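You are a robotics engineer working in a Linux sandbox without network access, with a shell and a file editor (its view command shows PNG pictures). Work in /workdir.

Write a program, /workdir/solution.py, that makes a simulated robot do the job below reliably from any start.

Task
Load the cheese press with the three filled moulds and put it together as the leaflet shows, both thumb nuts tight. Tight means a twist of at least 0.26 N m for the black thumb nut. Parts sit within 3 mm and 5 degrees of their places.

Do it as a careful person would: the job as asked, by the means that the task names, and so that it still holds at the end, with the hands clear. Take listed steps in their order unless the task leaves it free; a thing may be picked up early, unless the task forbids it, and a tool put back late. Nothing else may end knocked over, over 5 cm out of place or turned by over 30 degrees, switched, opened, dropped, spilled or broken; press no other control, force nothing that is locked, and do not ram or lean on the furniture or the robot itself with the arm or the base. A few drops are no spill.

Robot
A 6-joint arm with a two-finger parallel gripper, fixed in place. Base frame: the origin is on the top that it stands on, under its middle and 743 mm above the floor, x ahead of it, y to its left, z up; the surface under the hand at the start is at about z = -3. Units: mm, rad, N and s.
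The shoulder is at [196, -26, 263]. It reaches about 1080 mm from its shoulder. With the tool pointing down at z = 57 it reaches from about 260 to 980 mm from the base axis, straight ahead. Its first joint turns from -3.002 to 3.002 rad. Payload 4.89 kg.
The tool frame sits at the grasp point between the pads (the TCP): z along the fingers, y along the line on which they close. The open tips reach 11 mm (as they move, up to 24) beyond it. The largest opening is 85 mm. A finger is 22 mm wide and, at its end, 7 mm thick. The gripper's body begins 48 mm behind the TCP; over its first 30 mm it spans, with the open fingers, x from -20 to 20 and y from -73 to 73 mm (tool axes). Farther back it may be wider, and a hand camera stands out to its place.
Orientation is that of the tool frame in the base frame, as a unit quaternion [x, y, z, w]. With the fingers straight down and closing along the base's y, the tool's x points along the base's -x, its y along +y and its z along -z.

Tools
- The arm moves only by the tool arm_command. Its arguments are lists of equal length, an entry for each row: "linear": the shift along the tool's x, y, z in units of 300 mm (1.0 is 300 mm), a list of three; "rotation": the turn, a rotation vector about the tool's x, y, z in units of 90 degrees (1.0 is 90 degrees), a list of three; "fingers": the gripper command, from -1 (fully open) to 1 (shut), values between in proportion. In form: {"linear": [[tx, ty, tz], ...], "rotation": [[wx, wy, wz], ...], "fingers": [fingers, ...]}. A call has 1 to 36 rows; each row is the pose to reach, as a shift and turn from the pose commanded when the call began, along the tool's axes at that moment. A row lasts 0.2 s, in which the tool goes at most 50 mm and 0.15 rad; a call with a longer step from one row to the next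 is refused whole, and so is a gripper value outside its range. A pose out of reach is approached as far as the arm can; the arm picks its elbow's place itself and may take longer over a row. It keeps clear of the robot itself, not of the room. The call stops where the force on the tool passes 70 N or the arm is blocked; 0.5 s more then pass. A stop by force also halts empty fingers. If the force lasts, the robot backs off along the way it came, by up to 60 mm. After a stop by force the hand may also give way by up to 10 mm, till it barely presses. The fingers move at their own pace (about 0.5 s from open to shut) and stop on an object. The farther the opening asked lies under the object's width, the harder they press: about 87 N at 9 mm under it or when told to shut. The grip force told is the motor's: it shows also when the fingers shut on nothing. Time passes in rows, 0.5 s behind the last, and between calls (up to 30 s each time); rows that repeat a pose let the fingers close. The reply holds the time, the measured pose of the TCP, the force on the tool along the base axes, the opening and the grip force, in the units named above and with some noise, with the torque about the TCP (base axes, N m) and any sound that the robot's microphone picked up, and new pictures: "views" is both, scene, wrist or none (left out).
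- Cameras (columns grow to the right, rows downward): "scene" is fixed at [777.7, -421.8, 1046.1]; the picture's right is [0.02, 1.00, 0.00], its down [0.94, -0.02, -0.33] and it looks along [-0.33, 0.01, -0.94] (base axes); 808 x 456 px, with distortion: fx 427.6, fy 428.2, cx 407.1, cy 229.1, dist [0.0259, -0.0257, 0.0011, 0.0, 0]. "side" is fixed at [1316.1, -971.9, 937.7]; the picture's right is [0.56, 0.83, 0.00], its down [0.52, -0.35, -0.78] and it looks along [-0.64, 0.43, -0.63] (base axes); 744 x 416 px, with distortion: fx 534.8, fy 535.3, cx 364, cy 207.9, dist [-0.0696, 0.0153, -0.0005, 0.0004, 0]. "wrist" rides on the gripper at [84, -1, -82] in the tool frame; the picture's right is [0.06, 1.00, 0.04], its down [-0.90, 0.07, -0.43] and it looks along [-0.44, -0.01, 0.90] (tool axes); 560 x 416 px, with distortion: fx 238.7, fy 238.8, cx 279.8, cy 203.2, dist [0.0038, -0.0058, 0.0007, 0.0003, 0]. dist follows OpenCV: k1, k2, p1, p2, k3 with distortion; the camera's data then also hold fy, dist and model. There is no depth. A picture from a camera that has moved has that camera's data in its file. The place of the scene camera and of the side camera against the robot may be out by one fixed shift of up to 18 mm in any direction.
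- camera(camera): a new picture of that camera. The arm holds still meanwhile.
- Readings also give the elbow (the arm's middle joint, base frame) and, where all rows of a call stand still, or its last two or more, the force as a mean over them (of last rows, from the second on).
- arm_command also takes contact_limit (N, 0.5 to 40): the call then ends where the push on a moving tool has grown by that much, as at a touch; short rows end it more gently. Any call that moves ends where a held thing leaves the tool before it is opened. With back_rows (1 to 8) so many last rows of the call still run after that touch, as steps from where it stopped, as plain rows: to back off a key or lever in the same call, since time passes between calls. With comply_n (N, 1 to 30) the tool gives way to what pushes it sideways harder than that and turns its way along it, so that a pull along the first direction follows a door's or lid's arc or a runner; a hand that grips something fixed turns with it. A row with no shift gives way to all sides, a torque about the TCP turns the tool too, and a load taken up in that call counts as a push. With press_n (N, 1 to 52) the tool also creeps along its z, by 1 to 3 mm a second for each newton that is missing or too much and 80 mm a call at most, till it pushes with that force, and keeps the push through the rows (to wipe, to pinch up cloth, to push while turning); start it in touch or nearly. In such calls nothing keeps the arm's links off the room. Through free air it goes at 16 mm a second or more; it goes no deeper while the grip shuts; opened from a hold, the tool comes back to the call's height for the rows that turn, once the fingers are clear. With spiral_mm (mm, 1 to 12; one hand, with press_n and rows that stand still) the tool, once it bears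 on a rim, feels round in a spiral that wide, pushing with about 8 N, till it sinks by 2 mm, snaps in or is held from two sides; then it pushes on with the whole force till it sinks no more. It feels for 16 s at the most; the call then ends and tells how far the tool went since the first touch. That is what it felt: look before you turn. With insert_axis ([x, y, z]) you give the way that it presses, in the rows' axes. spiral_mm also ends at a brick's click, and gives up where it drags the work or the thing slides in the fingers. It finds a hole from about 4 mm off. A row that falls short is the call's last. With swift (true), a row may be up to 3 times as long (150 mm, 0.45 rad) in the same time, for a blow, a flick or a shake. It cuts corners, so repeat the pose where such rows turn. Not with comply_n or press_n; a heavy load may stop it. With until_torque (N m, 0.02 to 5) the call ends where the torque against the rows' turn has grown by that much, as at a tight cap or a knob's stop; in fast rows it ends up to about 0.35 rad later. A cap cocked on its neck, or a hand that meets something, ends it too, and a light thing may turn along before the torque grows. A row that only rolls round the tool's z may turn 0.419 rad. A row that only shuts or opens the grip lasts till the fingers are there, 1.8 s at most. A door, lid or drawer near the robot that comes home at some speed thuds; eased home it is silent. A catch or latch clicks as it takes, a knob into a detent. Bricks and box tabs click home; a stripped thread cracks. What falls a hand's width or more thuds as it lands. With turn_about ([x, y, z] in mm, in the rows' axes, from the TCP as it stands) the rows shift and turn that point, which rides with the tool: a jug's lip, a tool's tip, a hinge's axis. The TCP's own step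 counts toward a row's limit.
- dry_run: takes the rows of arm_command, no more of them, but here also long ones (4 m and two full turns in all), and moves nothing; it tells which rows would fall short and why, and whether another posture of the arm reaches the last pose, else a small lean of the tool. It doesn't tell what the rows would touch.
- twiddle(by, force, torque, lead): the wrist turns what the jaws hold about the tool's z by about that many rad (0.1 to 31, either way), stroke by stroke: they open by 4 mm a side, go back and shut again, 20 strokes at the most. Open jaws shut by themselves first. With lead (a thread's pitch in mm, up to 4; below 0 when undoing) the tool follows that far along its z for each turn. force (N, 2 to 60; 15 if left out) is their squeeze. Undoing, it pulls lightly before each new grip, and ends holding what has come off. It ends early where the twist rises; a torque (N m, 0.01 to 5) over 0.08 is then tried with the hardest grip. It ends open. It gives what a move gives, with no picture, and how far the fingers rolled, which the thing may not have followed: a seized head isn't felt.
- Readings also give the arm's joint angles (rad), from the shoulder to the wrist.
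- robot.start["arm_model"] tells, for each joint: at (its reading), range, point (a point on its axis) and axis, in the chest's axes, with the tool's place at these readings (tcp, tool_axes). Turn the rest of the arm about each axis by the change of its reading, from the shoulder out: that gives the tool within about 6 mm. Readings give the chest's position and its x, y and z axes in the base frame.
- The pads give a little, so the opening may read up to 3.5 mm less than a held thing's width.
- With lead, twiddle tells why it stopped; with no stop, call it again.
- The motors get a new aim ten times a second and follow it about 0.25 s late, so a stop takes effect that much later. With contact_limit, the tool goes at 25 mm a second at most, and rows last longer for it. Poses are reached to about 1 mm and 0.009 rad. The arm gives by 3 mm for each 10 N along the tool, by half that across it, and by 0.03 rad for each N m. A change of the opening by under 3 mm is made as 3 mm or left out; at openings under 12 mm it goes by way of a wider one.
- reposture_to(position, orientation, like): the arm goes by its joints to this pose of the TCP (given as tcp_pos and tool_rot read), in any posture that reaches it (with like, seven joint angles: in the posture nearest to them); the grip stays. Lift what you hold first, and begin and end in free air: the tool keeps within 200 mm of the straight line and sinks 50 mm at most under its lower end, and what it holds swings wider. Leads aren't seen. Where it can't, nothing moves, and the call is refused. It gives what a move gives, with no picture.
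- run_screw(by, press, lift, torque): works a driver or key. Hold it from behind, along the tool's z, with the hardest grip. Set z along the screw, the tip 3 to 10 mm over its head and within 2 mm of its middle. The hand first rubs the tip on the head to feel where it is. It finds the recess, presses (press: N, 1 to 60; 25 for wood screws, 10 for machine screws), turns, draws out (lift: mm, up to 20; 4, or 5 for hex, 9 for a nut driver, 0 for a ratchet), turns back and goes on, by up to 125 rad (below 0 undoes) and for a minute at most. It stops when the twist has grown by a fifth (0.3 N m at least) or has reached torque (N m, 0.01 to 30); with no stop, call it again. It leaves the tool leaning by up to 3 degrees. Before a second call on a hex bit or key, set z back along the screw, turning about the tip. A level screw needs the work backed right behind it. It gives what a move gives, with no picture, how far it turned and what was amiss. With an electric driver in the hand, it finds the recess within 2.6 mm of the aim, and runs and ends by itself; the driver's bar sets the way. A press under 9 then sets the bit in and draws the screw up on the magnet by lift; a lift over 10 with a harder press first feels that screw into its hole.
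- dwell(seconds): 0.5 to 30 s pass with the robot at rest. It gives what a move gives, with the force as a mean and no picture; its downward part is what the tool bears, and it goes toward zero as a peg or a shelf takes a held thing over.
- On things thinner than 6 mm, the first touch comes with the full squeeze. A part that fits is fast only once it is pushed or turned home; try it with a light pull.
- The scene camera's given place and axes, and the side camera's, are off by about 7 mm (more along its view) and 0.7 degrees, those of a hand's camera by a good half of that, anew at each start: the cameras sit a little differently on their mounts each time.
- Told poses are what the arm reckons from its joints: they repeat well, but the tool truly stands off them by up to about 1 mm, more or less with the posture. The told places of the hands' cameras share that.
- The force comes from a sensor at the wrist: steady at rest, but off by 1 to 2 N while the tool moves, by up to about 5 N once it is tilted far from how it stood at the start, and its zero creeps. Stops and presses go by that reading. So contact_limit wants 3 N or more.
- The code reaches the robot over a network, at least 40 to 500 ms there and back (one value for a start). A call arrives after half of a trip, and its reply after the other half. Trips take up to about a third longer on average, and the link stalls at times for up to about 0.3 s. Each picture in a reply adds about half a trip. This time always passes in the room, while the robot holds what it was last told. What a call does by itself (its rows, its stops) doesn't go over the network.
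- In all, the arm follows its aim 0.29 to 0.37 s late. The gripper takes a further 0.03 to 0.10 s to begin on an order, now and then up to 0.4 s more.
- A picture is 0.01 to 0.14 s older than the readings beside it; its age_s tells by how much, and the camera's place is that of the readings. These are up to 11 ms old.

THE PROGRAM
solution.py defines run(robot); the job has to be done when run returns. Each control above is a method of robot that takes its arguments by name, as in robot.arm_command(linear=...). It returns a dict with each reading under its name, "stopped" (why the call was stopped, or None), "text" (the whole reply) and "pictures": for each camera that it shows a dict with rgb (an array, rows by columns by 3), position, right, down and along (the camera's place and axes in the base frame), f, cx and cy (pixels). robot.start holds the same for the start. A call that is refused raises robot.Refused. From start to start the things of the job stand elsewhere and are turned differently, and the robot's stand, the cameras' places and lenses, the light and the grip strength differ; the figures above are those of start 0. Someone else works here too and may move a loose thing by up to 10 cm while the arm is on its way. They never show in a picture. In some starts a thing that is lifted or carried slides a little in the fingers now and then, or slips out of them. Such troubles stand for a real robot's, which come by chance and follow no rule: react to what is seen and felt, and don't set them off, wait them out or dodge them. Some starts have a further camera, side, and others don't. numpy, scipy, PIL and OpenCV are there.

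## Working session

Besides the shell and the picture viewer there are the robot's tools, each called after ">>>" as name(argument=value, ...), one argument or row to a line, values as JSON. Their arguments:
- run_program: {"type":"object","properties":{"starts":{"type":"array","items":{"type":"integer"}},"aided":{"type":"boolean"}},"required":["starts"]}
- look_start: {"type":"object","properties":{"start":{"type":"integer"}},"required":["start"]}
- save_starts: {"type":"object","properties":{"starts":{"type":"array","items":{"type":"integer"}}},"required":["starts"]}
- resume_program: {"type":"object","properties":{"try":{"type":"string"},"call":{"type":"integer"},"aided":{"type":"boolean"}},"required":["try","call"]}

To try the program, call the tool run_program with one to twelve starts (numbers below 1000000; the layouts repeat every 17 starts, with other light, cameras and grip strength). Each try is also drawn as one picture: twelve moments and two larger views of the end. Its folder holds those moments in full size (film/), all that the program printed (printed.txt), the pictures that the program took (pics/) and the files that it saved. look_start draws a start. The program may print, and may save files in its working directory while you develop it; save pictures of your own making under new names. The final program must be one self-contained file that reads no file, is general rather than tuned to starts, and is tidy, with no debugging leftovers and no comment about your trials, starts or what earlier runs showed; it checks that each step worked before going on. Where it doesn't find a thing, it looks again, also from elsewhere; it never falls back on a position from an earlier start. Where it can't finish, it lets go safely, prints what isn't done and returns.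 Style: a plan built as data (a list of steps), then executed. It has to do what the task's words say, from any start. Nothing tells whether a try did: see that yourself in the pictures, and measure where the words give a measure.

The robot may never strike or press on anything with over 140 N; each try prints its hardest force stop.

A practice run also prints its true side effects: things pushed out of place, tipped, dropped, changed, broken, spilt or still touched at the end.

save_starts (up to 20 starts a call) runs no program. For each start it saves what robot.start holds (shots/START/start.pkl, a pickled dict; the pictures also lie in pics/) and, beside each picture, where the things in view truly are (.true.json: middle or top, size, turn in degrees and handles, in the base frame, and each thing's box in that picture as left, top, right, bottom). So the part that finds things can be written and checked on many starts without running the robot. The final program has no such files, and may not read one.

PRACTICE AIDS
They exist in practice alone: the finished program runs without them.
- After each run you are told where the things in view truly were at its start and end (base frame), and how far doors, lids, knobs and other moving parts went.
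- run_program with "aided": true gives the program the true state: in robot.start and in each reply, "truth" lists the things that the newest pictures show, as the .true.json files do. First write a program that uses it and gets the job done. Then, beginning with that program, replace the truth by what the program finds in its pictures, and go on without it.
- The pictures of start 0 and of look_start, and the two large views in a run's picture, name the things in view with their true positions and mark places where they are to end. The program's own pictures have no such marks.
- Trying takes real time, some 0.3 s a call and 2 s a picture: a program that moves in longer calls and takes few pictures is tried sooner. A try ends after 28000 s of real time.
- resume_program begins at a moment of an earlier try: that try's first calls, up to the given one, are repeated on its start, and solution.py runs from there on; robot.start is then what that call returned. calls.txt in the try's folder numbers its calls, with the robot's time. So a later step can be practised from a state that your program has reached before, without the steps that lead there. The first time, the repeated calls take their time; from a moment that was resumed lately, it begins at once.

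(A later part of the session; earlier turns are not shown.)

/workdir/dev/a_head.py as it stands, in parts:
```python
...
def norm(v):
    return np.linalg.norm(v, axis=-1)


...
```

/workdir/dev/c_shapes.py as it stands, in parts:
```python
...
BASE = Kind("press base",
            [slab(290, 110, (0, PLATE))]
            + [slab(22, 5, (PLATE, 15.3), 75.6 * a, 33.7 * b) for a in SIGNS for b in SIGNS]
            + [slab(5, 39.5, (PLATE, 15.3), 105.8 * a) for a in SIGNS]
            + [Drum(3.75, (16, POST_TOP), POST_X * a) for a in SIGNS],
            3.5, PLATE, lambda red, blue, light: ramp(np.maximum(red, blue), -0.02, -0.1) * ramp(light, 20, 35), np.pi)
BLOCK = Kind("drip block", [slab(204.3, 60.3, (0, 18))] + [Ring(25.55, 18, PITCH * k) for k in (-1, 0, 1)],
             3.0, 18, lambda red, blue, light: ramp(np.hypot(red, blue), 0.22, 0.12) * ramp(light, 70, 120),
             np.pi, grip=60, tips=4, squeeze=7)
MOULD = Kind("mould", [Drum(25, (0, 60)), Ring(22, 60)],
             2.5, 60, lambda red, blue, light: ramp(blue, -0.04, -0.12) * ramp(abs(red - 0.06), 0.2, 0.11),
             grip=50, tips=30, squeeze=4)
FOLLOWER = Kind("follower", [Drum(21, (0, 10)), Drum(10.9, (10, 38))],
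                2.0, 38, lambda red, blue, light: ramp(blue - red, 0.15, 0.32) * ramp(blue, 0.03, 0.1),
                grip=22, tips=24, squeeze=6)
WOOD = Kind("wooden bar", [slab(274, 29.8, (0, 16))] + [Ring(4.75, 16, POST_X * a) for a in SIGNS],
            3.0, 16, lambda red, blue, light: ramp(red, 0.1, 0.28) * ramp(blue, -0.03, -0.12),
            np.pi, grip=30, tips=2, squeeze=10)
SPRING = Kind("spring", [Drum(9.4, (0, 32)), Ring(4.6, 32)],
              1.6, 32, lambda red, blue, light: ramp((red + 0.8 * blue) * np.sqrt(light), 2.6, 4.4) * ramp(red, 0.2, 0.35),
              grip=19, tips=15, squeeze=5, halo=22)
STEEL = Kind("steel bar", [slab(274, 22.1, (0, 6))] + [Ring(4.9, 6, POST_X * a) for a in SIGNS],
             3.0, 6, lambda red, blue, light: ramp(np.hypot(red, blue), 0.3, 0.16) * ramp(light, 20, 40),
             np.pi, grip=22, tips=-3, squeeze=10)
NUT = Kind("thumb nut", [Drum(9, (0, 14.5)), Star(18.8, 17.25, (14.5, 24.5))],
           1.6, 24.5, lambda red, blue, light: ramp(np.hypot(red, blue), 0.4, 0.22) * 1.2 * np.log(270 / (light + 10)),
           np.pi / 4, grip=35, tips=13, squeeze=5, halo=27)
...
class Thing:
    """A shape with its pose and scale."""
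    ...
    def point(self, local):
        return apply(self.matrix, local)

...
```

View /workdir/runs/015_start4/film.png

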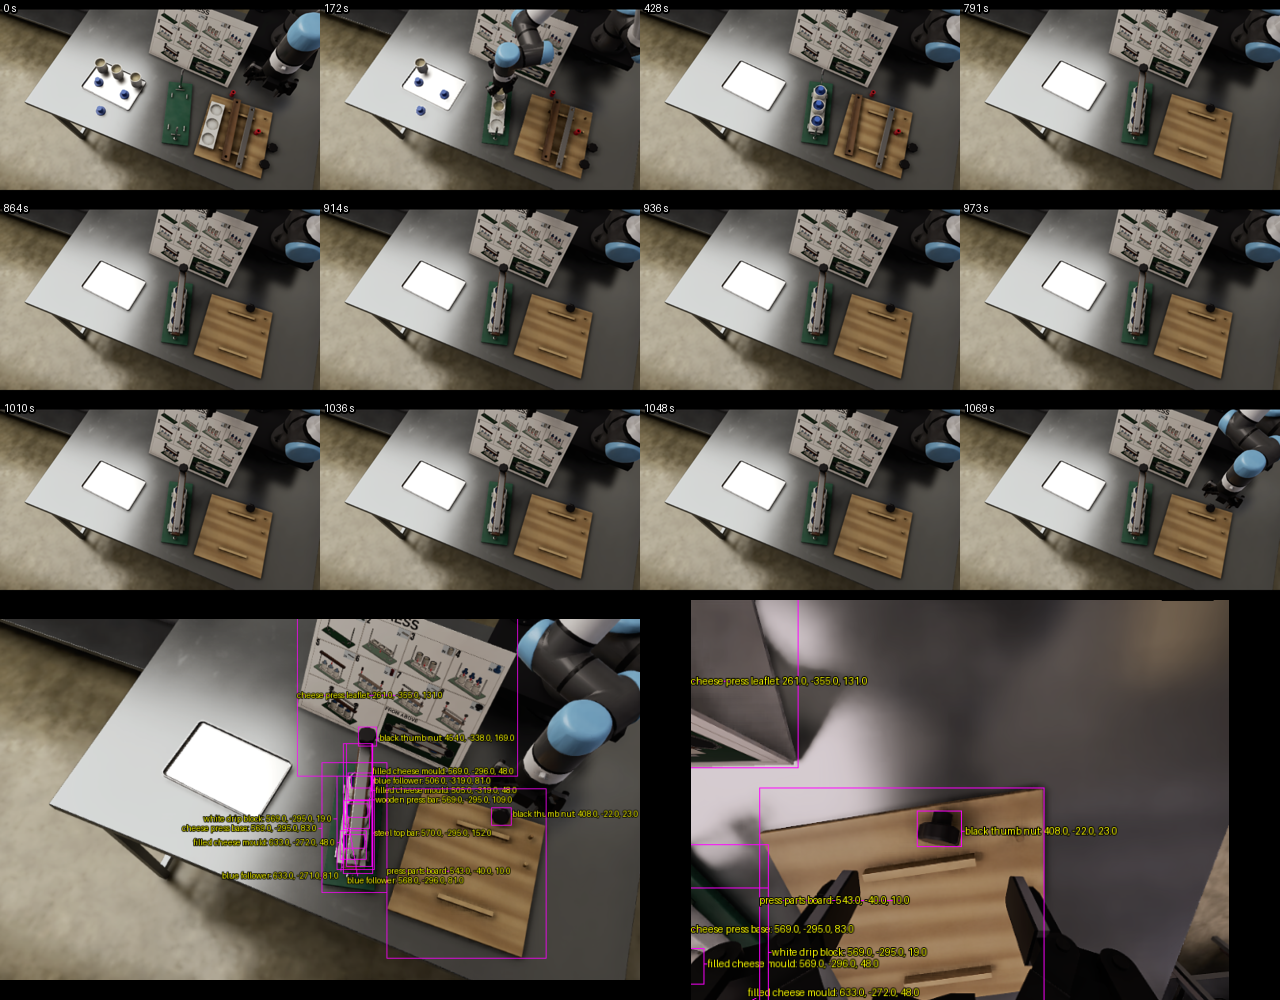

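```bash
cd /workdir; f=runs/015_start1/dbg.txt; awk -F'[][ ]' '$2>=268 && $2<=297' $f | cut -c1-200 | sed 's/stopped in row/row/; s/the force on the tool changed by as much as was asked/F/'
```

```text
[268 452s] scan + ['thumb nut [852.9 125.5  -2. ] yaw 18.9 tilt 0.0 sc 0.92', 'thumb nut [1010.6  102.6   -3. ] yaw 28.0 tilt 0.0 sc 0.74'] - []
[268 452s]   grip thumb nut 0.0 lean 0 open 52
[269 454s]    . 4  [852.6, 125.8, 98.6] roll 0.185 F [-0.4, 0.2, -0.6] M [-0.02, -0.05, 0.0] o 85.2 0.1  
[270 454s]   shows approach thumb nut 0.82
[270 454s] approach thumb nut [852.6 125.3   0.2] yaw 18.4 tilt 0.0 sc 0.85
[270 454s]   grip thumb nut 0.0 lean 0 open 52
[271 456s]    . 4  [853.1, 125.4, 63.2] roll 0.194 F [-0.1, 0.1, -0.6] M [-0.03, -0.02, 0.0] o 52.0 0.0  
[272 456s]   shows reach_for thumb nut 0.79
[273 458s]    . 11 {'contact_limit': 6} [852.8, 125.5, 36.1] roll 0.194 F [-0.4, 0.3, -0.5] M [-0.05, -0.06, 0.01] o 52.0 0.3  
[274 458s]   shows reach_for thumb nut 0.77
[275 460s]    . 2  [852.7, 125.5, 36.1] roll 0.192 F [-0.6, 0.2, -0.1] M [-0.04, -0.05, -0.01] o 34.8 55.4  
[277 462s]    . 6  [852.3, 125.4, 100.8] roll 0.192 F [-0.6, 0.3, -1.5] M [-0.04, -0.08, -0.01] o 34.8 55.0  
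[277 462s] held thumb nut [ 0.3 -0.  35.9] yaw 149.9 tilt 179.9 sc 0.85 seen d [ 0.13 -0.    0.08] r [-0.   -0.01 -0.  ] sc 0.59
[278 462s]   hold True 
[279 466s]    . 18  [743.3, -225.5, 211.3] roll -2.054 F [-0.3, 0.2, -1.2] M [-0.03, -0.02, -0.02] o 34.8 54.9  
[280 466s]   hold True 
[280 466s]   base True d [-0.12  0.39  0.  ] r [ 0.    0.   -0.03] sc 0.00 [0.55, 0.55]
[281 468s]    . 4  [743.2, -225.5, 193.4] roll -2.053 F [-0.4, 0.0, -1.2] M [0.0, -0.06, 0.0] o 34.8 55.0  
[282 470s]    . 16 {'contact_limit': 7} [743.4, -225.1, 188.1] roll -2.053 F [-1.3, -0.4, -0.8] M [-0.05, -0.12, 0.02] o 34.8 54.2 STOP row 7: the force on the tool changed by as much as wa
[283 475s]    . 2 {'press_n': 8, 'spiral_mm': 2.5} [742.4, -225.9, 188.1] roll -2.046 F [-0.5, 0.0, -0.5] M [-0.03, -0.03, -0.01] o 34.8 53.7 STOP row 2: it sank and bears again, or is held
[283 475s]   spiral -> 163.4
[283 475s] lowered False thumb nut [-0.3   1.46  2.42] F [-2.08  0.18  7.06]
[284 477s]    . 5  [742.2, -225.6, 211.0] roll -2.046 F [-0.1, 0.7, -1.8] M [-0.1, -0.02, -0.01] o 34.8 53.8  
[285 478s]    . 2  [743.0, -225.0, 210.9] roll -2.054 F [-0.2, -0.2, -1.3] M [0.02, -0.04, -0.01] o 34.8 54.0  
[286 478s]   hold True 
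[286 478s]   base True d [-0.05 -0.08  0.  ] r [ 0.    0.   -0.17] sc 0.00 [0.52, 0.51]
[287 480s]    . 4  [743.1, -225.1, 193.3] roll -2.054 F [-0.7, 0.5, -0.8] M [-0.08, -0.1, 0.0] o 34.8 54.6  
[288 481s]    . 16 {'contact_limit': 7} [743.7, -225.0, 188.4] roll -2.054 F [2.3, -3.0, -3.6] M [-0.07, -0.1, 0.02] o 34.8 54.2 STOP row 6: the force on the tool changed by as much as was 
[289 488s]    . 2 {'press_n': 8, 'spiral_mm': 4} [744.3, -224.8, 188.3] roll -2.056 F [-1.8, -0.7, -0.6] M [-0.11, -0.04, 0.0] o 34.8 53.1 STOP row 2: it sank and bears again, or is held fr
[289 488s]   spiral -> 163.6
[289 488s] lowered False thumb nut [-1.18 -0.5   2.63] F [-0.5   0.21  6.89]
[290 489s]    . 5  [744.4, -224.6, 211.5] roll -2.056 F [-0.4, 0.3, -1.4] M [-0.04, -0.06, 0.0] o 34.8 53.4  
[291 490s]    . 2  [743.0, -224.7, 211.5] roll -2.051 F [-0.2, 0.5, -1.4] M [-0.09, -0.03, -0.02] o 34.8 54.2  
[292 490s]   hold True 
[292 490s]   base True d [0.48 0.19 0.  ] r [ 0.    0.   -0.22] sc 0.00 [0.46, 0.42]
[293 492s]    . 4  [743.7, -224.9, 193.3] roll -2.042 F [-0.5, 0.3, -0.6] M [-0.05, -0.08, 0.0] o 34.8 53.7  
[294 494s]    . 16 {'contact_limit': 7} [743.9, -225.3, 188.2] roll -2.044 F [-0.8, -0.1, -0.2] M [-0.01, -0.14, 0.02] o 34.8 54.4 STOP row 7: the force on the tool changed by as much as wa
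[295 511s]    . 2 {'press_n': 8, 'spiral_mm': 6} [739.3, -230.3, 188.3] roll -2.032 F [-4.8, 2.2, 3.3] M [0.02, -0.03, -0.03] o 34.8 54.0  ['the tool went since the first touch: [-4.4, -5.1, 0.0]']
[295 511s]   spiral -> 163.6
[295 511s] lowered False thumb nut [0.44 6.48 2.63] F [-0.68  0.13  5.63]
[296 513s]    . 5  [739.9, -229.9, 204.5] roll -2.033 F [-3.3, 2.6, -24.4] M [-0.54, -1.43, 0.01] o 34.8 54.4  
[296 513s] TROUBLE in seat the thumb nut does not go into its place
[297 518s]    . 19  [856.5, 124.9, 195.9] roll 0.19 F [-3.0, -0.3, -4.1] M [-0.12, -0.55, 0.02] o 34.8 54.8 STOP row 18: the force on the tool passed its limit at 112 N (the readings are fr
[297 518s] TROUBLE in travel the arm was stopped on its way (row 18: the force on the tool passed its limit at 112 N (the readings are from after the stop); the commanded pose is now the me
[297 518s] TROUBLE in put_back the arm was stopped on its way (row 18: the force on the tool passed its limit at 112 N (the readings are from after the stop); the commanded pose is now the 
[297 518s] real 719 cpu 48
```

```bash
cd /workdir; f=runs/015_start15/dbg.txt; awk -F'[][ ]' '($2>=280 && $2<=290) || ($2>=308 && $2<=313) || ($2>=325 && $2<=362)' $f | cut -c1-190 | sed 's/stopped in row/row/; s/the force on the tool changed by as much as was asked/F/'
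```

```text
[280 588s]    . 21  [423.7, -359.4, 216.0] roll -1.977 F [0.1, 0.8, -0.4] M [-0.12, 0.02, 0.01] o 34.3 34.4  
[281 588s]   hold True 
[281 588s]   base True d [ 0.25 -0.05  0.  ] r [ 0.    0.   -0.03] sc 0.00 [0.58, 0.58]
[282 590s]    . 4  [425.1, -359.0, 198.8] roll -1.976 F [0.3, 1.1, -0.2] M [-0.19, 0.06, 0.02] o 34.3 34.3  
[283 593s]    . 16 {'contact_limit': 7} [424.3, -358.9, 190.2] roll -1.977 F [-0.2, 1.0, -0.2] M [-0.11, 0.06, 0.01] o 34.3 34.0 STOP row 11: the force on the tool changed by as m
[283 593s] lowered True thumb nut [-0.42  0.54 -0.96] F [-0.2  1.  -0.2]
[284 601s]    . 36 {'until_torque': 0.3} [423.6, -359.0, 189.4] roll 2.676 F [-3.0, 2.9, 3.8] M [0.03, 0.17, 0.02] o 34.1 34.2  
[285 603s]    . 4  [423.6, -359.0, 189.4] roll 2.676 F [-2.8, 0.6, -6.6] M [0.03, 0.05, -0.02] o 34.1 33.7  
[286 604s]    . 2  [423.6, -359.0, 189.5] roll 2.677 F [-2.7, 1.2, -7.1] M [-0.1, 0.03, 0.01] o 34.1 34.6  
[287 605s]    . 1  [423.7, -359.0, 189.4] roll 2.677 F [-4.2, 3.3, 0.7] M [-0.07, 0.03, -0.01] o 34.1 34.5  
[287 605s] thread True [-4.2  3.3  0.7]
[287 605s] === STEP run down thumb nut -122.0 real 851
[288 607s]    . 1  [423.6, -359.0, 189.4] roll 2.677 F [0.2, 0.5, 0.0] M [-0.07, 0.04, 0.0] o 46.1 0.0  
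[289 608s]    . 2  [424.7, -359.7, 188.0] roll 2.674 F [-0.5, 1.0, -0.5] M [-0.15, -0.03, 0.02] o 46.1 0.1  
[290 612s]    . 14  [424.8, -359.7, 187.6] roll -2.826 F [-0.4, 0.0, -0.7] M [-0.01, -0.03, 0.01] o 46.1 0.1  
[308 656s]    . 1  [424.7, -360.0, 184.5] roll 2.878 F [-0.5, 0.3, -0.5] M [-0.05, -0.05, 0.0] o 45.1 0.0  
[309 657s]    . 2  [424.9, -360.0, 183.6] roll 2.878 F [-0.5, 0.5, -0.4] M [-0.09, -0.05, 0.0] o 45.1 0.1  
[310 661s]    . 15  [425.1, -360.1, 183.4] roll -2.826 F [0.2, -0.3, -0.6] M [0.02, 0.04, 0.03] o 45.1 0.1  
[311 663s]    . 1  [424.7, -360.3, 183.5] roll -2.826 F [1.3, 0.1, 0.2] M [-0.06, 0.13, 0.04] o 34.1 29.3  
[312 666s]    . 14 {'until_torque': 0.15} [424.9, -359.9, 182.5] roll 2.4 F [1.2, 2.8, -1.2] M [-0.14, -0.08, 0.04] o 34.1 29.6  
[312 666s] screw True {-122.0: 5.2}
[312 666s] === STEP fit thumb nut 122.0 real 959
[312 666s]   grip thumb nut 0.0 lean 0 open 52
[313 670s]    . 13  [593.7, 54.8, 192.5] roll 2.381 F [0.4, 0.6, -0.1] M [-0.1, 0.07, 0.03] o 85.2 0.1  
[325 692s]    . 34  [652.4, -305.8, 215.8] roll -2.138 F [0.1, 1.4, -0.5] M [-0.21, 0.03, 0.02] o 34.3 37.6  
[326 692s]   hold True 
[326 692s]   base True d [-0.13 -0.03  0.  ] r [0.   0.   0.05] sc 0.00 [0.7, 0.7]
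[327 694s]    . 4  [651.7, -305.1, 198.5] roll -2.14 F [-0.8, 0.9, 0.1] M [-0.15, -0.11, 0.02] o 34.3 38.4  
[328 697s]    . 16 {'contact_limit': 7} [652.5, -304.8, 191.5] roll -2.138 F [0.6, 0.9, 0.7] M [-0.08, 0.04, 0.0] o 34.3 38.3 STOP row 9: the force on the tool changed by as much 
[328 697s] lowered True thumb nut [0.64 0.36 0.54] F [0.6 0.9 0.7]
[329 705s]    . 36 {'until_torque': 0.3} [652.1, -304.9, 190.3] roll 2.674 F [-0.2, 0.0, 0.0] M [0.01, 0.0, 0.03] o 34.3 37.8  
[330 707s]    . 4  [652.1, -304.9, 190.3] roll 2.674 F [0.6, -0.5, -8.8] M [-0.05, -0.04, 0.01] o 34.3 38.0  
[331 708s]    . 2  [652.1, -304.9, 190.3] roll 2.674 F [0.1, -0.2, -9.4] M [-0.01, 0.0, 0.01] o 34.3 38.1  
[332 709s]    . 1  [652.1, -304.9, 190.3] roll 2.674 F [-0.8, 0.4, -4.3] M [0.0, 0.0, 0.01] o 34.3 37.9  
[332 709s] thread True [-0.8  0.4 -4.3]
[332 709s] === STEP run down thumb nut 122.0 real 1018
[333 710s]    . 1  [652.3, -305.2, 191.2] roll 2.674 F [-0.1, 0.1, -0.9] M [-0.03, -0.01, 0.01] o 46.1 0.1  
[334 712s]    . 2  [651.6, -305.9, 187.8] roll 2.672 F [0.3, 0.7, -0.1] M [-0.12, 0.04, 0.01] o 46.1 0.1  
[335 716s]    . 14  [651.2, -305.4, 187.6] roll -2.824 F [-0.2, 0.2, -0.6] M [-0.02, -0.01, 0.02] o 46.1 0.1  
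[336 717s]    . 1  [651.8, -304.9, 188.1] roll -2.826 F [1.7, 2.5, 0.6] M [0.0, -0.04, 0.0] o 34.3 30.0  
[337 721s]    . 15 {'until_torque': 0.15} [652.2, -304.9, 186.9] roll 2.868 F [2.1, 3.3, 0.4] M [-0.07, -0.18, 0.1] o 34.3 29.3  
[338 722s]    . 1  [651.4, -305.9, 187.9] roll 2.876 F [-0.9, 0.7, -0.4] M [-0.12, -0.09, 0.01] o 45.1 0.1  
[339 724s]    . 2  [651.4, -305.9, 186.7] roll 2.876 F [-0.4, 1.2, -0.4] M [-0.19, -0.04, 0.01] o 45.1 0.0  
[340 728s]    . 15  [651.9, -305.3, 186.4] roll -2.826 F [-0.1, 0.4, 0.0] M [-0.07, 0.0, 0.01] o 45.1 0.1  
[341 729s]    . 1  [652.1, -305.0, 186.5] roll -2.826 F [-0.4, 0.9, -0.1] M [-0.08, -0.05, 0.0] o 34.1 26.4  
[342 733s]    . 15 {'until_torque': 0.15} [652.0, -304.9, 186.0] roll 0.002 F [-0.7, 1.5, 0.3] M [-0.12, -0.06, -0.08] o 34.1 26.1 STOP row 9: the torque grew by the amount asked 
[342 733s] screw False {-122.0: 5.2, 122.0: 2.12}
[342 733s] === STEP level thumb nut 122.0 real 1060
[343 734s]    . 1  [652.0, -304.9, 186.0] roll -0.005 F [-1.1, 0.4, 0.1] M [-0.09, -0.13, 0.01] o 45.1 0.1  
[344 736s]    . 2  [652.0, -304.9, 185.9] roll -0.014 F [-0.6, 0.4, 0.4] M [-0.07, -0.08, 0.02] o 45.1 0.0  
[345 738s]    . 8  [652.3, -304.9, 185.8] roll -2.838 F [0.2, 0.3, -0.1] M [-0.07, 0.05, 0.02] o 45.1 0.1  
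[346 740s]    . 1  [652.2, -304.9, 185.9] roll -2.838 F [-0.2, 0.5, 0.7] M [-0.06, 0.02, 0.05] o 34.3 26.0  
[347 742s]    . 29 {'until_torque': 0.15} [652.3, -304.9, 185.8] roll -2.124 F [0.0, -0.4, -0.1] M [0.01, 0.08, -0.11] o 34.1 25.2 STOP row 5: the torque grew by the amount asked 
[347 742s] screw False {-122.0: 5.2, 122.0: 2.24}
[347 742s] screw True {-122.0: 5.2, 122.0: 2.24}
[347 742s] level None {-122.0: 5.2, 122.0: 2.24}
[347 742s] === STEP tighten thumb nut -122.0 real 1080
[348 744s]    . 1  [652.3, -304.9, 185.8] roll -2.131 F [0.5, -0.4, -0.2] M [0.03, 0.08, 0.0] o 45.1 0.0  
[349 745s]    . 4  [651.8, -304.7, 230.7] roll -2.131 F [-0.5, 0.0, -1.0] M [-0.01, -0.05, 0.02] o 45.1 0.0  
[350 748s]    . 7  [424.4, -359.9, 227.4] roll -2.827 F [0.0, 0.3, -0.4] M [-0.06, 0.02, 0.02] o 45.1 0.0  
[351 748s]   base True d [-0.18  0.1  -0.  ] r [0.   0.   0.02] sc 0.00 [0.63, 0.63]
[352 751s]    . 11 {'contact_limit': 8} [425.1, -359.9, 182.4] roll -2.826 F [-0.6, 0.4, -0.8] M [-0.08, -0.08, 0.01] o 45.1 0.1  
[353 753s]    . 1  [424.4, -360.0, 182.7] roll -2.826 F [-2.7, -1.7, 2.1] M [-0.06, 0.04, 0.04] o 34.3 25.8  
[354 754s]    . 1  [424.3, -360.0, 182.5] roll -2.772 F [-3.1, -1.2, 1.9] M [-0.11, 0.09, 0.15] o 34.3 25.9  
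[355 756s]    . 3  [424.1, -360.0, 182.5] roll -2.424 F [-4.6, -1.7, 0.7] M [-0.19, -0.17, 0.21] o 34.1 26.0  
[356 757s]    . 2  [424.0, -360.1, 182.5] roll -2.278 F [-5.8, -0.6, -0.4] M [-0.2, 0.05, 0.21] o 34.3 27.1  
[357 759s]    . 2  [424.1, -359.6, 182.5] roll -2.126 F [-6.6, 0.4, 0.7] M [-0.09, -0.11, 0.21] o 34.3 27.3  
[358 760s]    . 2  [424.1, -359.3, 182.3] roll -1.974 F [-5.9, 1.6, 1.3] M [-0.05, -0.15, 0.12] o 34.3 26.8  
[359 762s]    . 3  [424.5, -359.1, 182.1] roll -1.621 F [-2.9, 1.1, -0.8] M [-0.07, -0.04, 0.19] o 34.3 26.2  
[360 763s]    . 2  [424.7, -359.1, 182.1] roll -1.466 F [1.6, -0.7, -0.5] M [-0.06, 0.11, 0.04] o 34.3 26.1  
[361 764s]    . 3  [425.0, -359.3, 182.1] roll -1.122 F [-0.3, -0.7, -0.8] M [0.02, -0.02, 0.21] o 34.3 26.9  
[362 766s]    . 2  [425.0, -359.5, 182.2] roll -0.972 F [-0.1, -1.0, -0.1] M [-0.05, -0.08, 0.16] o 34.1 25.6  
```

```bash
cd /workdir; f=runs/015_start15/dbg.txt; grep calib $f | tail -1; awk -F'[][ ]' '($2>=291 && $2<=307) || ($2>=363 && $2<=450)' $f | grep -E " o 3| o 2" | sed -E 's/stopped in row/row/; s/ +\. //; s/roll //; s/, /,/g' | cut -c1-120; python3 - <<'E'
import pickle
L=pickle.load(open('/workdir/runs/015_start15/log.pkl','rb'))
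for i,r in enumerate(L):
    if r['n']>=262 and r['truth']:
        print(i,r['n'],r['tag'],[(u['name'].split()[-2][:5]+u['name'].split()[-1][:3],u['centre'][2],u['tilt']) for u in r['truth'] if any(k in u['name'] for k in('nut','bar','spring'))])
E
```

```text
[23 51s] calib 0.57 press base [ 539. -329.    1.] yaw 13.0 tilt 0.0 sc 0.00 278.2 [-0.66  2.08  7.8 ] [-0.15  0.15 -0.26]
[291 614s]1  [424.3,-359.9,187.8] -2.826 F [-4.1,-0.4,0.6] M [-0.05,0.21,0.0] o 34.1 30.4  
[292 618s]15 {'until_torque': 0.15} [425.0,-360.4,186.9] 2.873 F [-0.8,-1.1,0.1] M [-0.06,-0.01,0.05] o 34.1 29.9  
[296 626s]1  [424.4,-359.6,186.7] -2.826 F [-0.1,0.7,-0.3] M [-0.1,0.0,0.0] o 34.3 26.1  
[297 630s]15 {'until_torque': 0.15} [424.4,-359.7,185.7] 2.875 F [-0.4,0.2,0.1] M [-0.06,-0.03,0.03] o 34.3 26.1  
[301 638s]1  [424.4,-360.1,185.5] -2.824 F [-0.8,1.1,0.0] M [-0.15,-0.08,0.02] o 34.1 30.4  
[302 642s]15 {'until_torque': 0.15} [424.6,-359.9,184.4] 2.869 F [0.0,0.1,0.0] M [-0.1,0.08,0.04] o 34.1 29.9  
[306 651s]1  [424.4,-360.1,184.8] -2.826 F [-0.9,-0.3,-0.2] M [0.01,-0.06,0.01] o 34.3 25.6  
[307 655s]15 {'until_torque': 0.15} [424.7,-360.0,183.9] 2.878 F [-0.9,0.6,-0.4] M [-0.17,-0.07,0.04] o 34.3 26.6  
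[363 767s]2  [425.4,-359.6,182.1] -0.826 F [-1.0,-0.5,1.9] M [0.11,-0.06,0.33] o 34.3 25.9  
[364 768s]1  [425.0,-359.6,182.1] -0.764 F [-0.5,0.3,2.3] M [0.05,0.01,0.21] o 34.3 26.2  
[365 769s]1  [425.2,-359.7,182.1] -0.703 F [-0.8,0.5,0.5] M [-0.13,-0.11,0.23] o 34.3 26.2  
[366 771s]2  [425.2,-359.9,182.0] -0.545 F [0.1,-0.2,-0.7] M [-0.22,-0.02,0.1] o 34.3 26.1  
[367 772s]3  [424.8,-360.1,182.1] -0.201 F [-0.8,0.5,2.2] M [0.01,-0.1,0.19] o 34.3 27.1  
[368 773s]2  [424.7,-360.0,182.0] -0.051 F [-1.6,-2.3,-0.6] M [-0.2,0.06,0.25] o 34.1 26.3  
[369 775s]2  [424.5,-359.9,182.0] 0.096 F [-2.9,-2.6,0.2] M [0.0,-0.12,0.27] o 34.3 26.1  
[370 776s]2  [424.3,-360.3,182.0] 0.25 F [-2.7,-3.5,-0.5] M [-0.02,0.02,0.14] o 34.3 26.2  
[371 778s]3  [423.8,-359.6,181.6] 0.595 F [-3.2,-2.0,-0.1] M [-0.07,0.12,0.23] o 34.3 27.2  
[372 779s]2  [423.4,-359.5,181.6] 0.747 F [-5.1,-0.2,0.4] M [-0.08,0.12,0.05] o 34.1 26.5  
[373 780s]3  [423.1,-359.0,181.4] 1.098 F [-7.0,1.0,0.4] M [-0.07,0.12,0.18] o 34.3 25.8  
[374 782s]2  [423.0,-358.9,181.4] 1.246 F [-7.4,1.5,1.5] M [0.04,0.08,0.27] o 34.1 26.5  
[375 783s]2  [423.0,-358.0,181.6] 1.396 F [-5.8,3.2,0.2] M [-0.08,0.09,0.29] o 34.3 26.7  
[376 784s]2  [423.9,-358.7,181.5] 1.548 F [-5.2,3.5,-0.5] M [-0.07,0.05,0.16] o 34.3 27.0  
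[377 786s]2  [424.4,-358.5,181.7] 1.695 F [-3.9,3.5,3.1] M [-0.05,0.05,0.27] o 34.1 26.2  
[378 787s]2  [424.5,-358.2,181.7] 1.85 F [-1.8,2.4,-0.8] M [-0.04,-0.04,0.24] o 34.3 26.3  
[379 789s]2  [424.7,-358.6,181.6] 2.004 F [-2.4,5.0,3.4] M [0.12,-0.01,0.03] o 34.3 26.3  
[380 790s]3  [424.6,-359.0,181.7] 2.349 F [-1.6,4.4,0.2] M [0.12,-0.13,0.19] o 34.3 27.4  
[381 792s]2  [424.9,-359.2,181.8] 2.494 F [0.3,4.2,1.1] M [-0.02,-0.01,0.2] o 34.1 25.9  
[382 793s]2  [425.0,-359.2,181.8] 2.644 F [0.7,3.4,0.8] M [0.08,-0.17,0.28] o 34.3 25.7  
[383 794s]2  [425.1,-359.3,181.9] 2.8 F [0.0,3.1,2.5] M [0.22,-0.19,0.13] o 34.3 26.1  
[387 803s]1  [424.6,-359.0,181.1] -2.827 F [0.4,3.3,2.2] M [0.08,-0.23,-0.01] o 34.3 26.0  
[388 804s]3  [424.5,-359.5,181.1] -2.484 F [-1.7,-0.9,0.7] M [-0.11,-0.07,0.37] o 34.3 26.6  
[389 805s]1  [424.3,-359.5,181.2] -2.423 F [-1.7,0.0,-0.1] M [-0.12,-0.1,0.27] o 34.3 25.8  
[390 807s]1  [424.1,-359.7,181.2] -2.36 F [-1.4,-0.4,0.7] M [-0.16,-0.07,0.22] o 34.3 26.5  
[391 808s]2  [424.2,-359.3,181.2] -2.208 F [-2.6,-0.7,-0.3] M [-0.1,0.01,-0.02] o 34.3 26.1  
[392 809s]3  [423.8,-359.3,181.2] -1.859 F [-3.7,2.8,-0.7] M [-0.2,0.13,0.14] o 34.3 26.0  
[393 811s]3  [423.9,-358.7,180.9] -1.513 F [-4.4,3.6,2.0] M [-0.18,0.03,0.25] o 34.3 27.2  
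[394 812s]2  [424.3,-358.5,180.9] -1.363 F [-3.4,6.2,3.5] M [-0.1,-0.02,0.14] o 34.1 26.4  
[395 814s]3  [424.4,-358.7,181.1] -1.007 F [0.0,4.8,0.3] M [-0.04,0.06,0.09] o 34.3 26.0  
[396 815s]3  [424.8,-358.8,181.0] -0.663 F [0.1,3.9,-0.1] M [0.06,-0.11,0.2] o 34.3 27.1  
[397 817s]2  [424.9,-358.9,180.9] -0.513 F [1.1,3.5,0.1] M [-0.09,-0.07,0.2] o 34.1 25.9  
[398 818s]2  [425.2,-359.5,180.9] -0.365 F [0.7,3.2,0.1] M [0.04,-0.16,0.19] o 34.3 25.2  
[399 819s]2  [425.0,-359.4,181.0] -0.208 F [-0.5,0.5,0.5] M [-0.09,-0.15,0.08] o 34.3 26.0  
[400 821s]3  [424.5,-359.5,181.2] 0.134 F [0.2,-0.1,0.0] M [-0.13,-0.15,0.13] o 34.3 27.1  
[401 822s]3  [424.1,-360.0,181.2] 0.49 F [-4.0,-2.4,-0.4] M [-0.16,-0.14,0.23] o 34.3 26.3  
[402 824s]2  [423.9,-359.6,181.2] 0.642 F [-1.3,0.2,1.3] M [-0.11,-0.02,0.05] o 34.3 25.9  
[403 825s]3  [423.3,-359.5,181.3] 0.984 F [-6.1,1.0,1.0] M [-0.18,-0.02,0.17] o 34.3 27.4  
[404 826s]2  [423.3,-359.0,181.2] 1.138 F [-5.1,2.6,3.0] M [-0.15,-0.02,0.19] o 34.1 25.8  
[405 828s]2  [423.4,-358.7,181.2] 1.288 F [-8.5,3.2,1.9] M [-0.11,-0.03,0.28] o 34.3 26.0  
[406 829s]2  [423.6,-358.8,181.1] 1.44 F [-6.7,3.9,2.1] M [-0.06,0.11,0.17] o 34.3 26.0  
[407 830s]2  [423.9,-358.7,181.2] 1.585 F [-3.6,1.9,-0.5] M [-0.11,-0.02,0.3] o 34.1 26.1  
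[408 832s]2  [423.9,-358.4,181.2] 1.73 F [-2.5,4.5,2.5] M [0.03,0.18,0.23] o 34.3 27.2  
[409 833s]2  [423.7,-358.5,181.1] 1.888 F [-2.3,5.3,0.1] M [-0.19,0.0,0.1] o 34.3 27.0  
[410 835s]3  [424.9,-358.3,181.0] 2.239 F [0.6,3.6,-0.6] M [-0.04,-0.11,0.14] o 34.3 25.2  
[411 836s]3  [425.2,-358.8,181.0] 2.587 F [0.7,2.2,-0.4] M [0.05,-0.09,0.2] o 34.3 26.9  
[412 838s]2  [425.0,-359.0,181.2] 2.735 F [1.2,3.6,0.2] M [0.04,-0.1,0.11] o 34.1 25.9  
[416 847s]1  [424.2,-359.7,179.5] -2.827 F [-1.3,-1.9,0.0] M [-0.22,0.16,-0.05] o 34.3 25.4  
[417 848s]3  [423.4,-359.8,178.9] -2.487 F [-5.4,-2.1,-0.3] M [-0.03,0.16,0.15] o 34.3 25.1  
[418 850s]3  [423.2,-358.9,178.6] -2.138 F [-6.7,-0.1,0.2] M [-0.1,0.0,0.24] o 34.3 26.2  
[419 851s]2  [423.5,-358.7,178.5] -1.984 F [-7.5,1.8,-0.5] M [-0.15,-0.05,0.15] o 34.3 25.1  
[420 853s]3  [423.1,-358.3,178.6] -1.63 F [-6.2,3.1,-0.8] M [-0.11,0.05,0.15] o 34.3 24.8  
[421 854s]3  [422.9,-358.4,178.8] -1.285 F [-6.0,2.7,-0.3] M [-0.2,0.11,0.24] o 34.3 25.1  
[425 860s]1  [425.4,-359.9,180.8] -2.833 F [1.7,-1.4,3.7] M [0.0,-0.12,-0.07] o 34.1 28.7  
[426 862s]1  [424.8,-360.7,180.7] -2.779 F [-0.3,-3.3,2.8] M [-0.04,-0.14,0.0] o 33.6 22.5  
[427 864s]3  [423.2,-359.8,179.3] -2.419 F [-3.3,0.7,0.3] M [-0.2,-0.03,0.06] o 29.5 1.1 STOP row 3: the held thing left
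[428 866s]3  [422.9,-360.3,178.9] -2.07 F [-6.9,-1.9,-0.6] M [-0.14,0.01,0.14] o 30.0 2.3  
[429 868s]3  [422.0,-360.2,179.3] -1.719 F [-7.6,-0.5,-0.3] M [-0.03,0.12,0.16] o 30.0 2.4  
[430 869s]2  [422.5,-360.1,179.0] -1.574 F [-8.5,0.6,0.5] M [-0.08,0.06,0.16] o 30.0 2.1  
[431 870s]2  [422.7,-360.0,179.1] -1.424 F [-6.7,0.2,-0.3] M [-0.14,-0.02,0.14] o 29.5 0.5  
[432 872s]3  [422.3,-359.8,179.4] -1.075 F [-7.9,1.0,1.4] M [-0.03,0.06,0.19] o 29.5 0.1  
[433 873s]2  [422.5,-359.6,179.3] -0.927 F [-8.2,2.3,0.8] M [-0.19,-0.01,0.17] o 29.5 0.0  
[434 874s]2  [422.6,-359.0,179.1] -0.775 F [-8.0,1.2,1.0] M [-0.01,0.07,0.16] o 29.3 0.1  
[435 876s]2  [422.6,-358.9,178.9] -0.621 F [-6.6,0.7,0.7] M [0.01,0.02,0.12] o 29.3 0.1  
[436 877s]3  [423.0,-359.2,179.1] -0.274 F [-6.7,3.0,0.2] M [-0.07,0.03,0.16] o 29.3 0.1  
[437 879s]2  [422.7,-358.9,179.3] -0.122 F [-6.0,3.0,1.1] M [-0.02,-0.12,0.13] o 29.3 0.1  
[438 880s]3  [423.3,-358.6,179.7] 0.227 F [-5.3,4.3,1.3] M [-0.13,-0.1,0.13] o 29.3 0.0  
[439 882s]3  [424.1,-359.5,179.3] 0.579 F [0.3,1.1,-0.3] M [-0.18,0.07,0.01] o 29.5 0.0  
[440 883s]3  [424.0,-359.5,179.3] 0.93 F [0.4,0.8,0.2] M [-0.14,0.09,0.02] o 29.5 0.1  
[441 885s]3  [424.0,-359.5,179.1] 1.281 F [-0.1,0.8,-0.5] M [-0.12,0.01,0.03] o 29.5 0.1  
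[442 886s]3  [423.9,-359.6,179.1] 1.63 F [0.4,0.4,-0.4] M [-0.07,0.08,0.03] o 29.5 0.1  
[443 888s]3  [424.0,-359.7,179.0] 1.979 F [-0.4,1.0,-0.1] M [-0.15,-0.05,0.02] o 29.5 0.0  
[444 889s]3  [424.0,-359.8,179.0] 2.33 F [-0.2,0.5,0.2] M [-0.09,-0.01,0.01] o 29.5 0.1  
[445 891s]3  [424.1,-359.8,178.9] 2.683 F [-0.6,0.3,-0.3] M [-0.05,-0.07,0.0] o 29.5 0.1  
[449 898s]1  [426.6,-358.8,178.5] -2.82 F [-0.5,0.3,-0.2] M [-0.06,-0.06,0.02] o 29.5 0.2  
103 267 seat [('pressbar', 104.0, 0), ('topbar', 145.0, 0), ('redspr', 127.0, 0), ('redspr', 127.0, 0), ('thumbnut', 20.0, 0), ('thumbnut', 20.0, 0)]
104 269 approach [('pressbar', 104.0, 0), ('topbar', 145.0, 0), ('redspr', 127.0, 0), ('redspr', 127.0, 0), ('thumbnut', 20.0, 0), ('thumbnut', 20.0, 0)]
105 271 approach [('pressbar', 104.0, 0), ('topbar', 145.0, 0), ('redspr', 127.0, 0), ('redspr', 127.0, 0), ('thumbnut', 20.0, 0), ('thumbnut', 20.0, 0)]
106 273 reach_for [('pressbar', 104.0, 0), ('topbar', 145.0, 0), ('redspr', 127.0, 0), ('redspr', 127.0, 0), ('thumbnut', 20.0, 0), ('thumbnut', 20.0, 0)]
107 275 reach_for [('pressbar', 104.0, 0), ('topbar', 145.0, 0), ('redspr', 127.0, 0), ('redspr', 127.0, 0), ('thumbnut', 20.0, 0), ('thumbnut', 20.0, 0)]
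108 277 take [('pressbar', 104.0, 0), ('topbar', 145.0, 0), ('redspr', 127.0, 0), ('redspr', 127.0, 0), ('thumbnut', 20.0, 0), ('thumbnut', 20.0, 0)]
109 279 seat [('pressbar', 104.0, 0), ('topbar', 145.0, 0), ('redspr', 127.0, 0), ('redspr', 127.0, 0), ('thumbnut', 85.0, 0), ('thumbnut', 20.0, 0)]
110 281 line_up [('pressbar', 104.0, 0), ('topbar', 145.0, 0), ('redspr', 127.0, 0), ('redspr', 127.0, 0), ('thumbnut', 192.0, 0), ('thumbnut', 20.0, 0)]
111 314 approach [('pressbar', 105.0, 1), ('topbar', 147.0, 1), ('redspr', 131.0, 1), ('redspr', 126.0, 1), ('thumbnut', 159.0, 0), ('thumbnut', 20.0, 0)]
112 316 approach [('pressbar', 105.0, 1), ('topbar', 147.0, 1), ('redspr', 131.0, 1), ('redspr', 126.0, 1), ('thumbnut', 159.0, 0), ('thumbnut', 20.0, 0)]
113 318 reach_for [('pressbar', 105.0, 1), ('topbar', 147.0, 1), ('redspr', 131.0, 1), ('redspr', 126.0, 1), ('thumbnut', 159.0, 0), ('thumbnut', 20.0, 0)]
114 320 reach_for [('pressbar', 105.0, 1), ('topbar', 147.0, 1), ('redspr', 131.0, 1), ('redspr', 126.0, 1), ('thumbnut', 159.0, 0), ('thumbnut', 20.0, 0)]
115 322 take [('pressbar', 105.0, 1), ('topbar', 147.0, 1), ('redspr', 131.0, 1), ('redspr', 126.0, 1), ('thumbnut', 159.0, 0), ('thumbnut', 20.0, 0)]
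116 324 seat [('pressbar', 105.0, 1), ('topbar', 147.0, 1), ('redspr', 131.0, 1), ('redspr', 126.0, 1), ('thumbnut', 159.0, 0), ('thumbnut', 85.0, 0)]
117 326 line_up [('pressbar', 105.0, 1), ('topbar', 147.0, 1), ('redspr', 131.0, 1), ('redspr', 126.0, 1), ('thumbnut', 159.0, 0), ('thumbnut', 191.0, 0)]
118 351 grip_nut [('pressbar', 105.0, 1), ('topbar', 146.0, 1), ('redspr', 130.0, 1), ('redspr', 126.0, 1), ('thumbnut', 160.0, 0), ('thumbnut', 164.0, 0)]
```

```bash
cd /workdir; for s in 0 1 4 15; do echo == $s; grep -E "lowered|spiral ->|SLIDE|plate|shows seat" runs/015_start$s/dbg.txt | sed -E 's/ F \[.*//; s/^\[[0-9]+ [0-9]+s\] +//; s/ r \[.*//; s/ +/ /g' | head -48 | tr '\n' ';' ; echo; done; python3 - <<'E'
import json,glob,collections
c=collections.Counter()
for f in glob.glob('/workdir/shots/*/pics/*scene.true.json'):
    d=json.load(open(f)); d=d if isinstance(d,list) else d.get('things',d)
    for u in d:
        if u.get('tilt',0)>3: c[u['name'],u['tilt']]+=1
print(c)
E
```

```text
== 0
plate 6.340524096681996 seen 4.426628381277168;lowered True drip block [-0.06 -0.48 -0.89];shows seat drip block 0.85;hold False SLIDE d [ 0.11 -0.22 -1.13];spiral -> 19.7;lowered True mould [-4.2 -1.04 1.74];shows seat mould 0.22;hold False SLIDE d [ 0.04 -0.28 1.31];lowered True mould [ 0.26 -0.07 -0.56];shows seat mould 0.68;lowered True mould [ 0.06 -0.58 -0.02];shows seat mould 0.76;lowered True follower [-0.08 -0.94 1.22];shows seat follower 0.65;lowered True follower [-0.29 -0.41 0.73];shows seat follower 0.35;lowered True follower [ 0.61 -0.28 0.81];shows seat follower 0.65;lowered True wooden bar [ 0.23 -0.17 1.18];shows seat wooden bar 0.71;lowered True spring [-0.58 0.13 -1.79];shows seat spring 0.58;lowered True spring [ 0.39 -0.73 0.56];shows seat spring 0.4;hold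 False SLIDE d [3.13 0.15 9.87];spiral -> 140.3;lowered False steel bar [-1.7 0.59 -6.75];spiral -> 140.3;lowered False steel bar [-2.16 0.01 -6.71];spiral -> 140.1;lowered False steel bar [-2.76 -0.29 -6.91];hold False SLIDE d [-0.43 0.15 10.13];lowered False steel bar [ 0.97 -0.52 -6.86];lowered False steel bar [ 0.6 -0.15 -6.65];lowered False steel bar [ 0.6 0.07 -6.75];hold False SLIDE d [-0.45 0.17 10.21];lowered False steel bar [ 0.04 0.02 -6.7 ];lowered False steel bar [ 0.67 -0.02 -6.71];lowered False steel bar [ 0.65 0.25 -7.03];hold False SLIDE d [-0.54 0.11 10.82];lowered False steel bar [ 0.98 0.02 -6.5 ];lowered False steel bar [ 0.08 0.38 -6.83];lowered False steel bar [-0.08 0.27 -7.15];hold False SLIDE d [-0.46 0.17 10.47];lowered False steel bar [ 0.69 0.17 -6.55];lowered False steel bar [ 0.09 0.31 -6.88];lowered False steel bar [ 0.42 0.08 -6.77];
== 1
plate 1.8549474448303442 seen 0.46288861977419415;lowered True drip block [-0.22 0.27 -0.07];shows seat drip block 0.89;lowered True mould [-0.7 -0.09 0.56];shows seat mould 0.63;lowered True mould [-0.16 -0.23 0.03];shows seat mould 0.68;lowered True mould [-0.6 -0.25 0.57];shows seat mould 0.71;spiral -> 62.8;lowered True follower [0.43 0.92 1.8 ];shows seat follower 0.6;spiral -> 62.9;lowered True follower [0.26 1.02 1.92];shows seat follower 0.49;lowered True follower [-0.26 0. 1.45];shows seat follower 0.51;hold False SLIDE d [ 0. -0.01 -0.11];lowered True wooden bar [-0.45 0.28 1.46];shows seat wooden bar 0.73;lowered True spring [-0.28 -0.23 -0.86];shows seat spring 0.39;lowered True spring [-0.74 -0.55 -0.6 ];shows seat spring 0.53;hold False SLIDE d [-0.02 0.59 7.21];hold False SLIDE d [ 3.9 0.33 -1.93];spiral -> 141.9;lowered True steel bar [ 2.61 -0.62 -5.06];shows seat steel bar 0.77;spiral ->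 163.4;lowered False thumb nut [-0.3 1.46 2.42];spiral -> 163.6;lowered False thumb nut [-1.18 -0.5 2.63];spiral -> 163.6;lowered False thumb nut [0.44 6.48 2.63];
== 4
plate 11.358663808808991 seen 9.202918318409436;lowered True drip block [ 0.18 -0.13 -0.36];shows seat drip block 0.87;hold False SLIDE d [-0.54 -0.33 2.02];lowered True mould [0.06 0.31 0.12];shows seat mould 0.64;hold False SLIDE d [-0.79 -0.22 0.47];spiral -> 20.1;lowered True mould [-2.39 3.18 2.13];shows seat mould 0.34;hold False SLIDE d [ 0.46 -0.44 -1.05];hold False SLIDE d [-0.4 -0.09 4.35];spiral -> 19.7;lowered True mould [ 0.16 -1.04 1.72];shows seat mould 0.5;spiral -> 62.2;lowered True follower [-0.89 -1.47 1.2 ];shows seat follower 0.2;spiral -> 62.7;lowered True follower [-0.76 -0.02 1.68];shows seat follower 0.45;lowered True follower [ 0.25 -0.64 0.68];shows seat follower 0.63;hold False SLIDE d [-1.14 -0.36 1.45];hold False SLIDE d [ 0.26 -0.31 -0.37];spiral -> 102.1;lowered True wooden bar [-1.13 0.55 3.13];shows seat wooden bar 0.7;hold False SLIDE d [-3.73 -0.01 -0.89];hold False SLIDE d [ 0.86 -0.11 1.9 ];lowered True spring [ 1.35 -0.01 -1.84];shows seat spring 0.34;hold False SLIDE d [ 0.19 -0.32 0.25];spiral -> 114.8;lowered True spring [-1.23 -0.4 -0.23];shows seat spring 0.33;hold False SLIDE d [0.54 0.03 6.89];spiral -> 142.5;lowered True steel bar [-0.89 -0.08 -4.48];shows seat steel bar 0.46;hold False SLIDE d [-0.82 -0.41 0.9 ];lowered True thumb nut [-0.74 0.88 0.54];
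== 15
plate 10.63702874453358 seen 8.620295979480403;lowered True drip block [ 0.74 0.08 -0.24];shows seat drip block 0.9;lowered True mould [ 0.29 -0.54 0.95];shows seat mould 0.63;lowered True mould [ 0.43 -0.57 1.03];shows seat mould 0.69;hold False SLIDE d [-0.34 -0.3 1.66];lowered True mould [ 0.44 0.11 -0.7 ];shows seat mould 0.69;spiral -> 61.8;lowered True follower [-0.66 0.44 0.78];shows seat follower 0.27;spiral -> 62.2;lowered True follower [0.61 0.87 1.23];shows seat follower 0.38;spiral -> 62.6;lowered True follower [-0.66 0.46 1.64];shows seat follower 0.29;hold False SLIDE d [ 3.99 -0.37 -0.57];spiral -> 100.6;spiral -> 100.0;lowered True wooden bar [1.06 0.19 0.98];shows seat wooden bar 0.64;spiral -> 112.4;lowered True spring [ 0.8 -2.24 -2.64];shows seat spring 0.74;lowered True spring [-0.12 0.49 -0.74];shows seat spring 0.42;hold False SLIDE d [0.01 0.49 6.33];lowered False steel bar [ 0.08 0.09 -5.39];lowered True steel bar [ 0.03 0.17 -5.08];shows seat steel bar 0.64;lowered True thumb nut [-0.42 0.54 -0.96];lowered True thumb nut [0.64 0.36 0.54];
Counter({('white drip block', 9): 3})
```

```bash
cd /workdir; cat > tmp/apptruth.py <<'E'
exec(open('dev/load.py').read())
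import re
np.set_printoptions(suppress=True,precision=1,linewidth=200)
K={k.name:k for k in (BASE,BLOCK,MOULD,FOLLOWER,WOOD,SPRING,STEEL,NUT)}
for run in sys.argv[1:]:
    L=pickle.load(open(run+'/log.pkl','rb')); out=[]
    for i,r in enumerate(L):
        if r['tag']=='take':
            b=Thing(BASE,r['base'][1],r['base'][2])
            n,T,s,_=min(r['loose'],key=lambda t:norm(t[1][:2,3]-r['tool'][:2,3])); t=Thing(K[n],T,s); c=t.point((0,0,(26 if n=='thumb nut' else K[n].height)/2))
            u=min(r['truth'],key=lambda u:norm(np.array(u['centre'])-c))
            out.append(f"{n[:5]} lvl {(t.at[2]-b.at[2])/s:.1f} err {c-u['centre']}")
    print(run,round(s,3),'; '.join(out))
E
python3 tmp/apptruth.py runs/015_start{0,1,4,15}
```

```text
runs/015_start0 0.932 drip  lvl 7.5 err [ 0.2 -0.5 -0.6]; mould lvl 5.0 err [0.  0.3 0.6]; mould lvl 4.8 err [-0.5 -0.2  0.5]; mould lvl 3.9 err [ 1.  -0.1 -0.4]; follo lvl 4.8 err [0.2 0.1 0.2]; follo lvl 4.0 err [-0.1 -0.  -0.5]; follo lvl 4.3 err [ 0.1  1.  -0.3]; woode lvl 18.3 err [-0.6  0.1  0.5]; sprin lvl 8.0 err [-0.  -0.1  0.4]; sprin lvl -0.2 err [ 0.5  0.1 -0.3]; steel lvl 20.7 err [0.9 0.2 3.1]; steel lvl 20.1 err [1.6 0.5 2.5]; steel lvl 20.5 err [1.9 0.2 3. ]; steel lvl 20.5 err [ 1.7 -0.   2.9]; steel lvl 20.3 err [ 1.9 -0.1  2.7]
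runs/015_start1 0.98 drip  lvl 7.5 err [ 0.3 -0.6  0.3]; mould lvl 4.8 err [-0.2 -0.6  1.2]; mould lvl 4.3 err [ 0.6 -0.8  0.7]; mould lvl 4.7 err [0.1 0.1 1. ]; follo lvl 0.9 err [0.7 0.7 1.6]; follo lvl 0.9 err [-0.2  0.2  1.6]; follo lvl 4.3 err [0.  0.1 0.9]; woode lvl 18.4 err [ 0.4 -0.4  0.9]; sprin lvl 8.8 err [0.5 0.  1.3]; sprin lvl 0.4 err [ 0.6 -0.2  1.1]; steel lvl 17.2 err [-0.1 -1.2 -0.1]; thumb lvl 8.3 err [ 0.6 -0.7  1. ]
runs/015_start4 0.998 drip  lvl 7.8 err [0.3 1.3 1.1]; mould lvl 6.3 err [0.8 0.3 3.6]; mould lvl 6.4 err [1.1 1.2 3.7]; mould lvl 5.5 err [0.6 1.1 2.8]; follo lvl 0.8 err [-0.5  1.   2.1]; follo lvl 4.8 err [-0.1  0.1  2.2]; follo lvl 4.3 err [ 1.7 -0.5  1.6]; woode lvl 18.7 err [0.  0.6 2. ]; woode lvl 8.7 err [0.3 0.1 2.1]; sprin lvl 7.6 err [-0.3  1.5  1. ]; sprin lvl 0.4 err [1.1 0.7 1.7]; steel lvl 18.3 err [-0.1  0.9  1.6]; thumb lvl -0.1 err [0.4 0.6 1.3]; thumb lvl 6.9 err [-0.3  2.1  0.2]
runs/015_start15 0.959 drip  lvl 6.0 err [0.7 0.9 0.3]; mould lvl 5.2 err [1.1 1.6 1.8]; mould lvl 5.4 err [0.7 0.6 2. ]; mould lvl 5.4 err [0.6 0.2 2. ]; follo lvl 0.6 err [ 1.1 -0.1  1.8]; follo lvl 5.2 err [0.1 0.7 2.2]; follo lvl 1.2 err [1.4 0.2 2.4]; woode lvl 17.9 err [-0.3  0.2  0.9]; sprin lvl 1.4 err [-0.2  0.2  2.8]; sprin lvl 8.7 err [-0.   0.4  1.7]; steel lvl 18.0 err [0.1 0.8 1.2]; thumb lvl 8.0 err [0.  0.6 1.2]; thumb lvl 8.8 err [0.2 0.2 1.9]
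```

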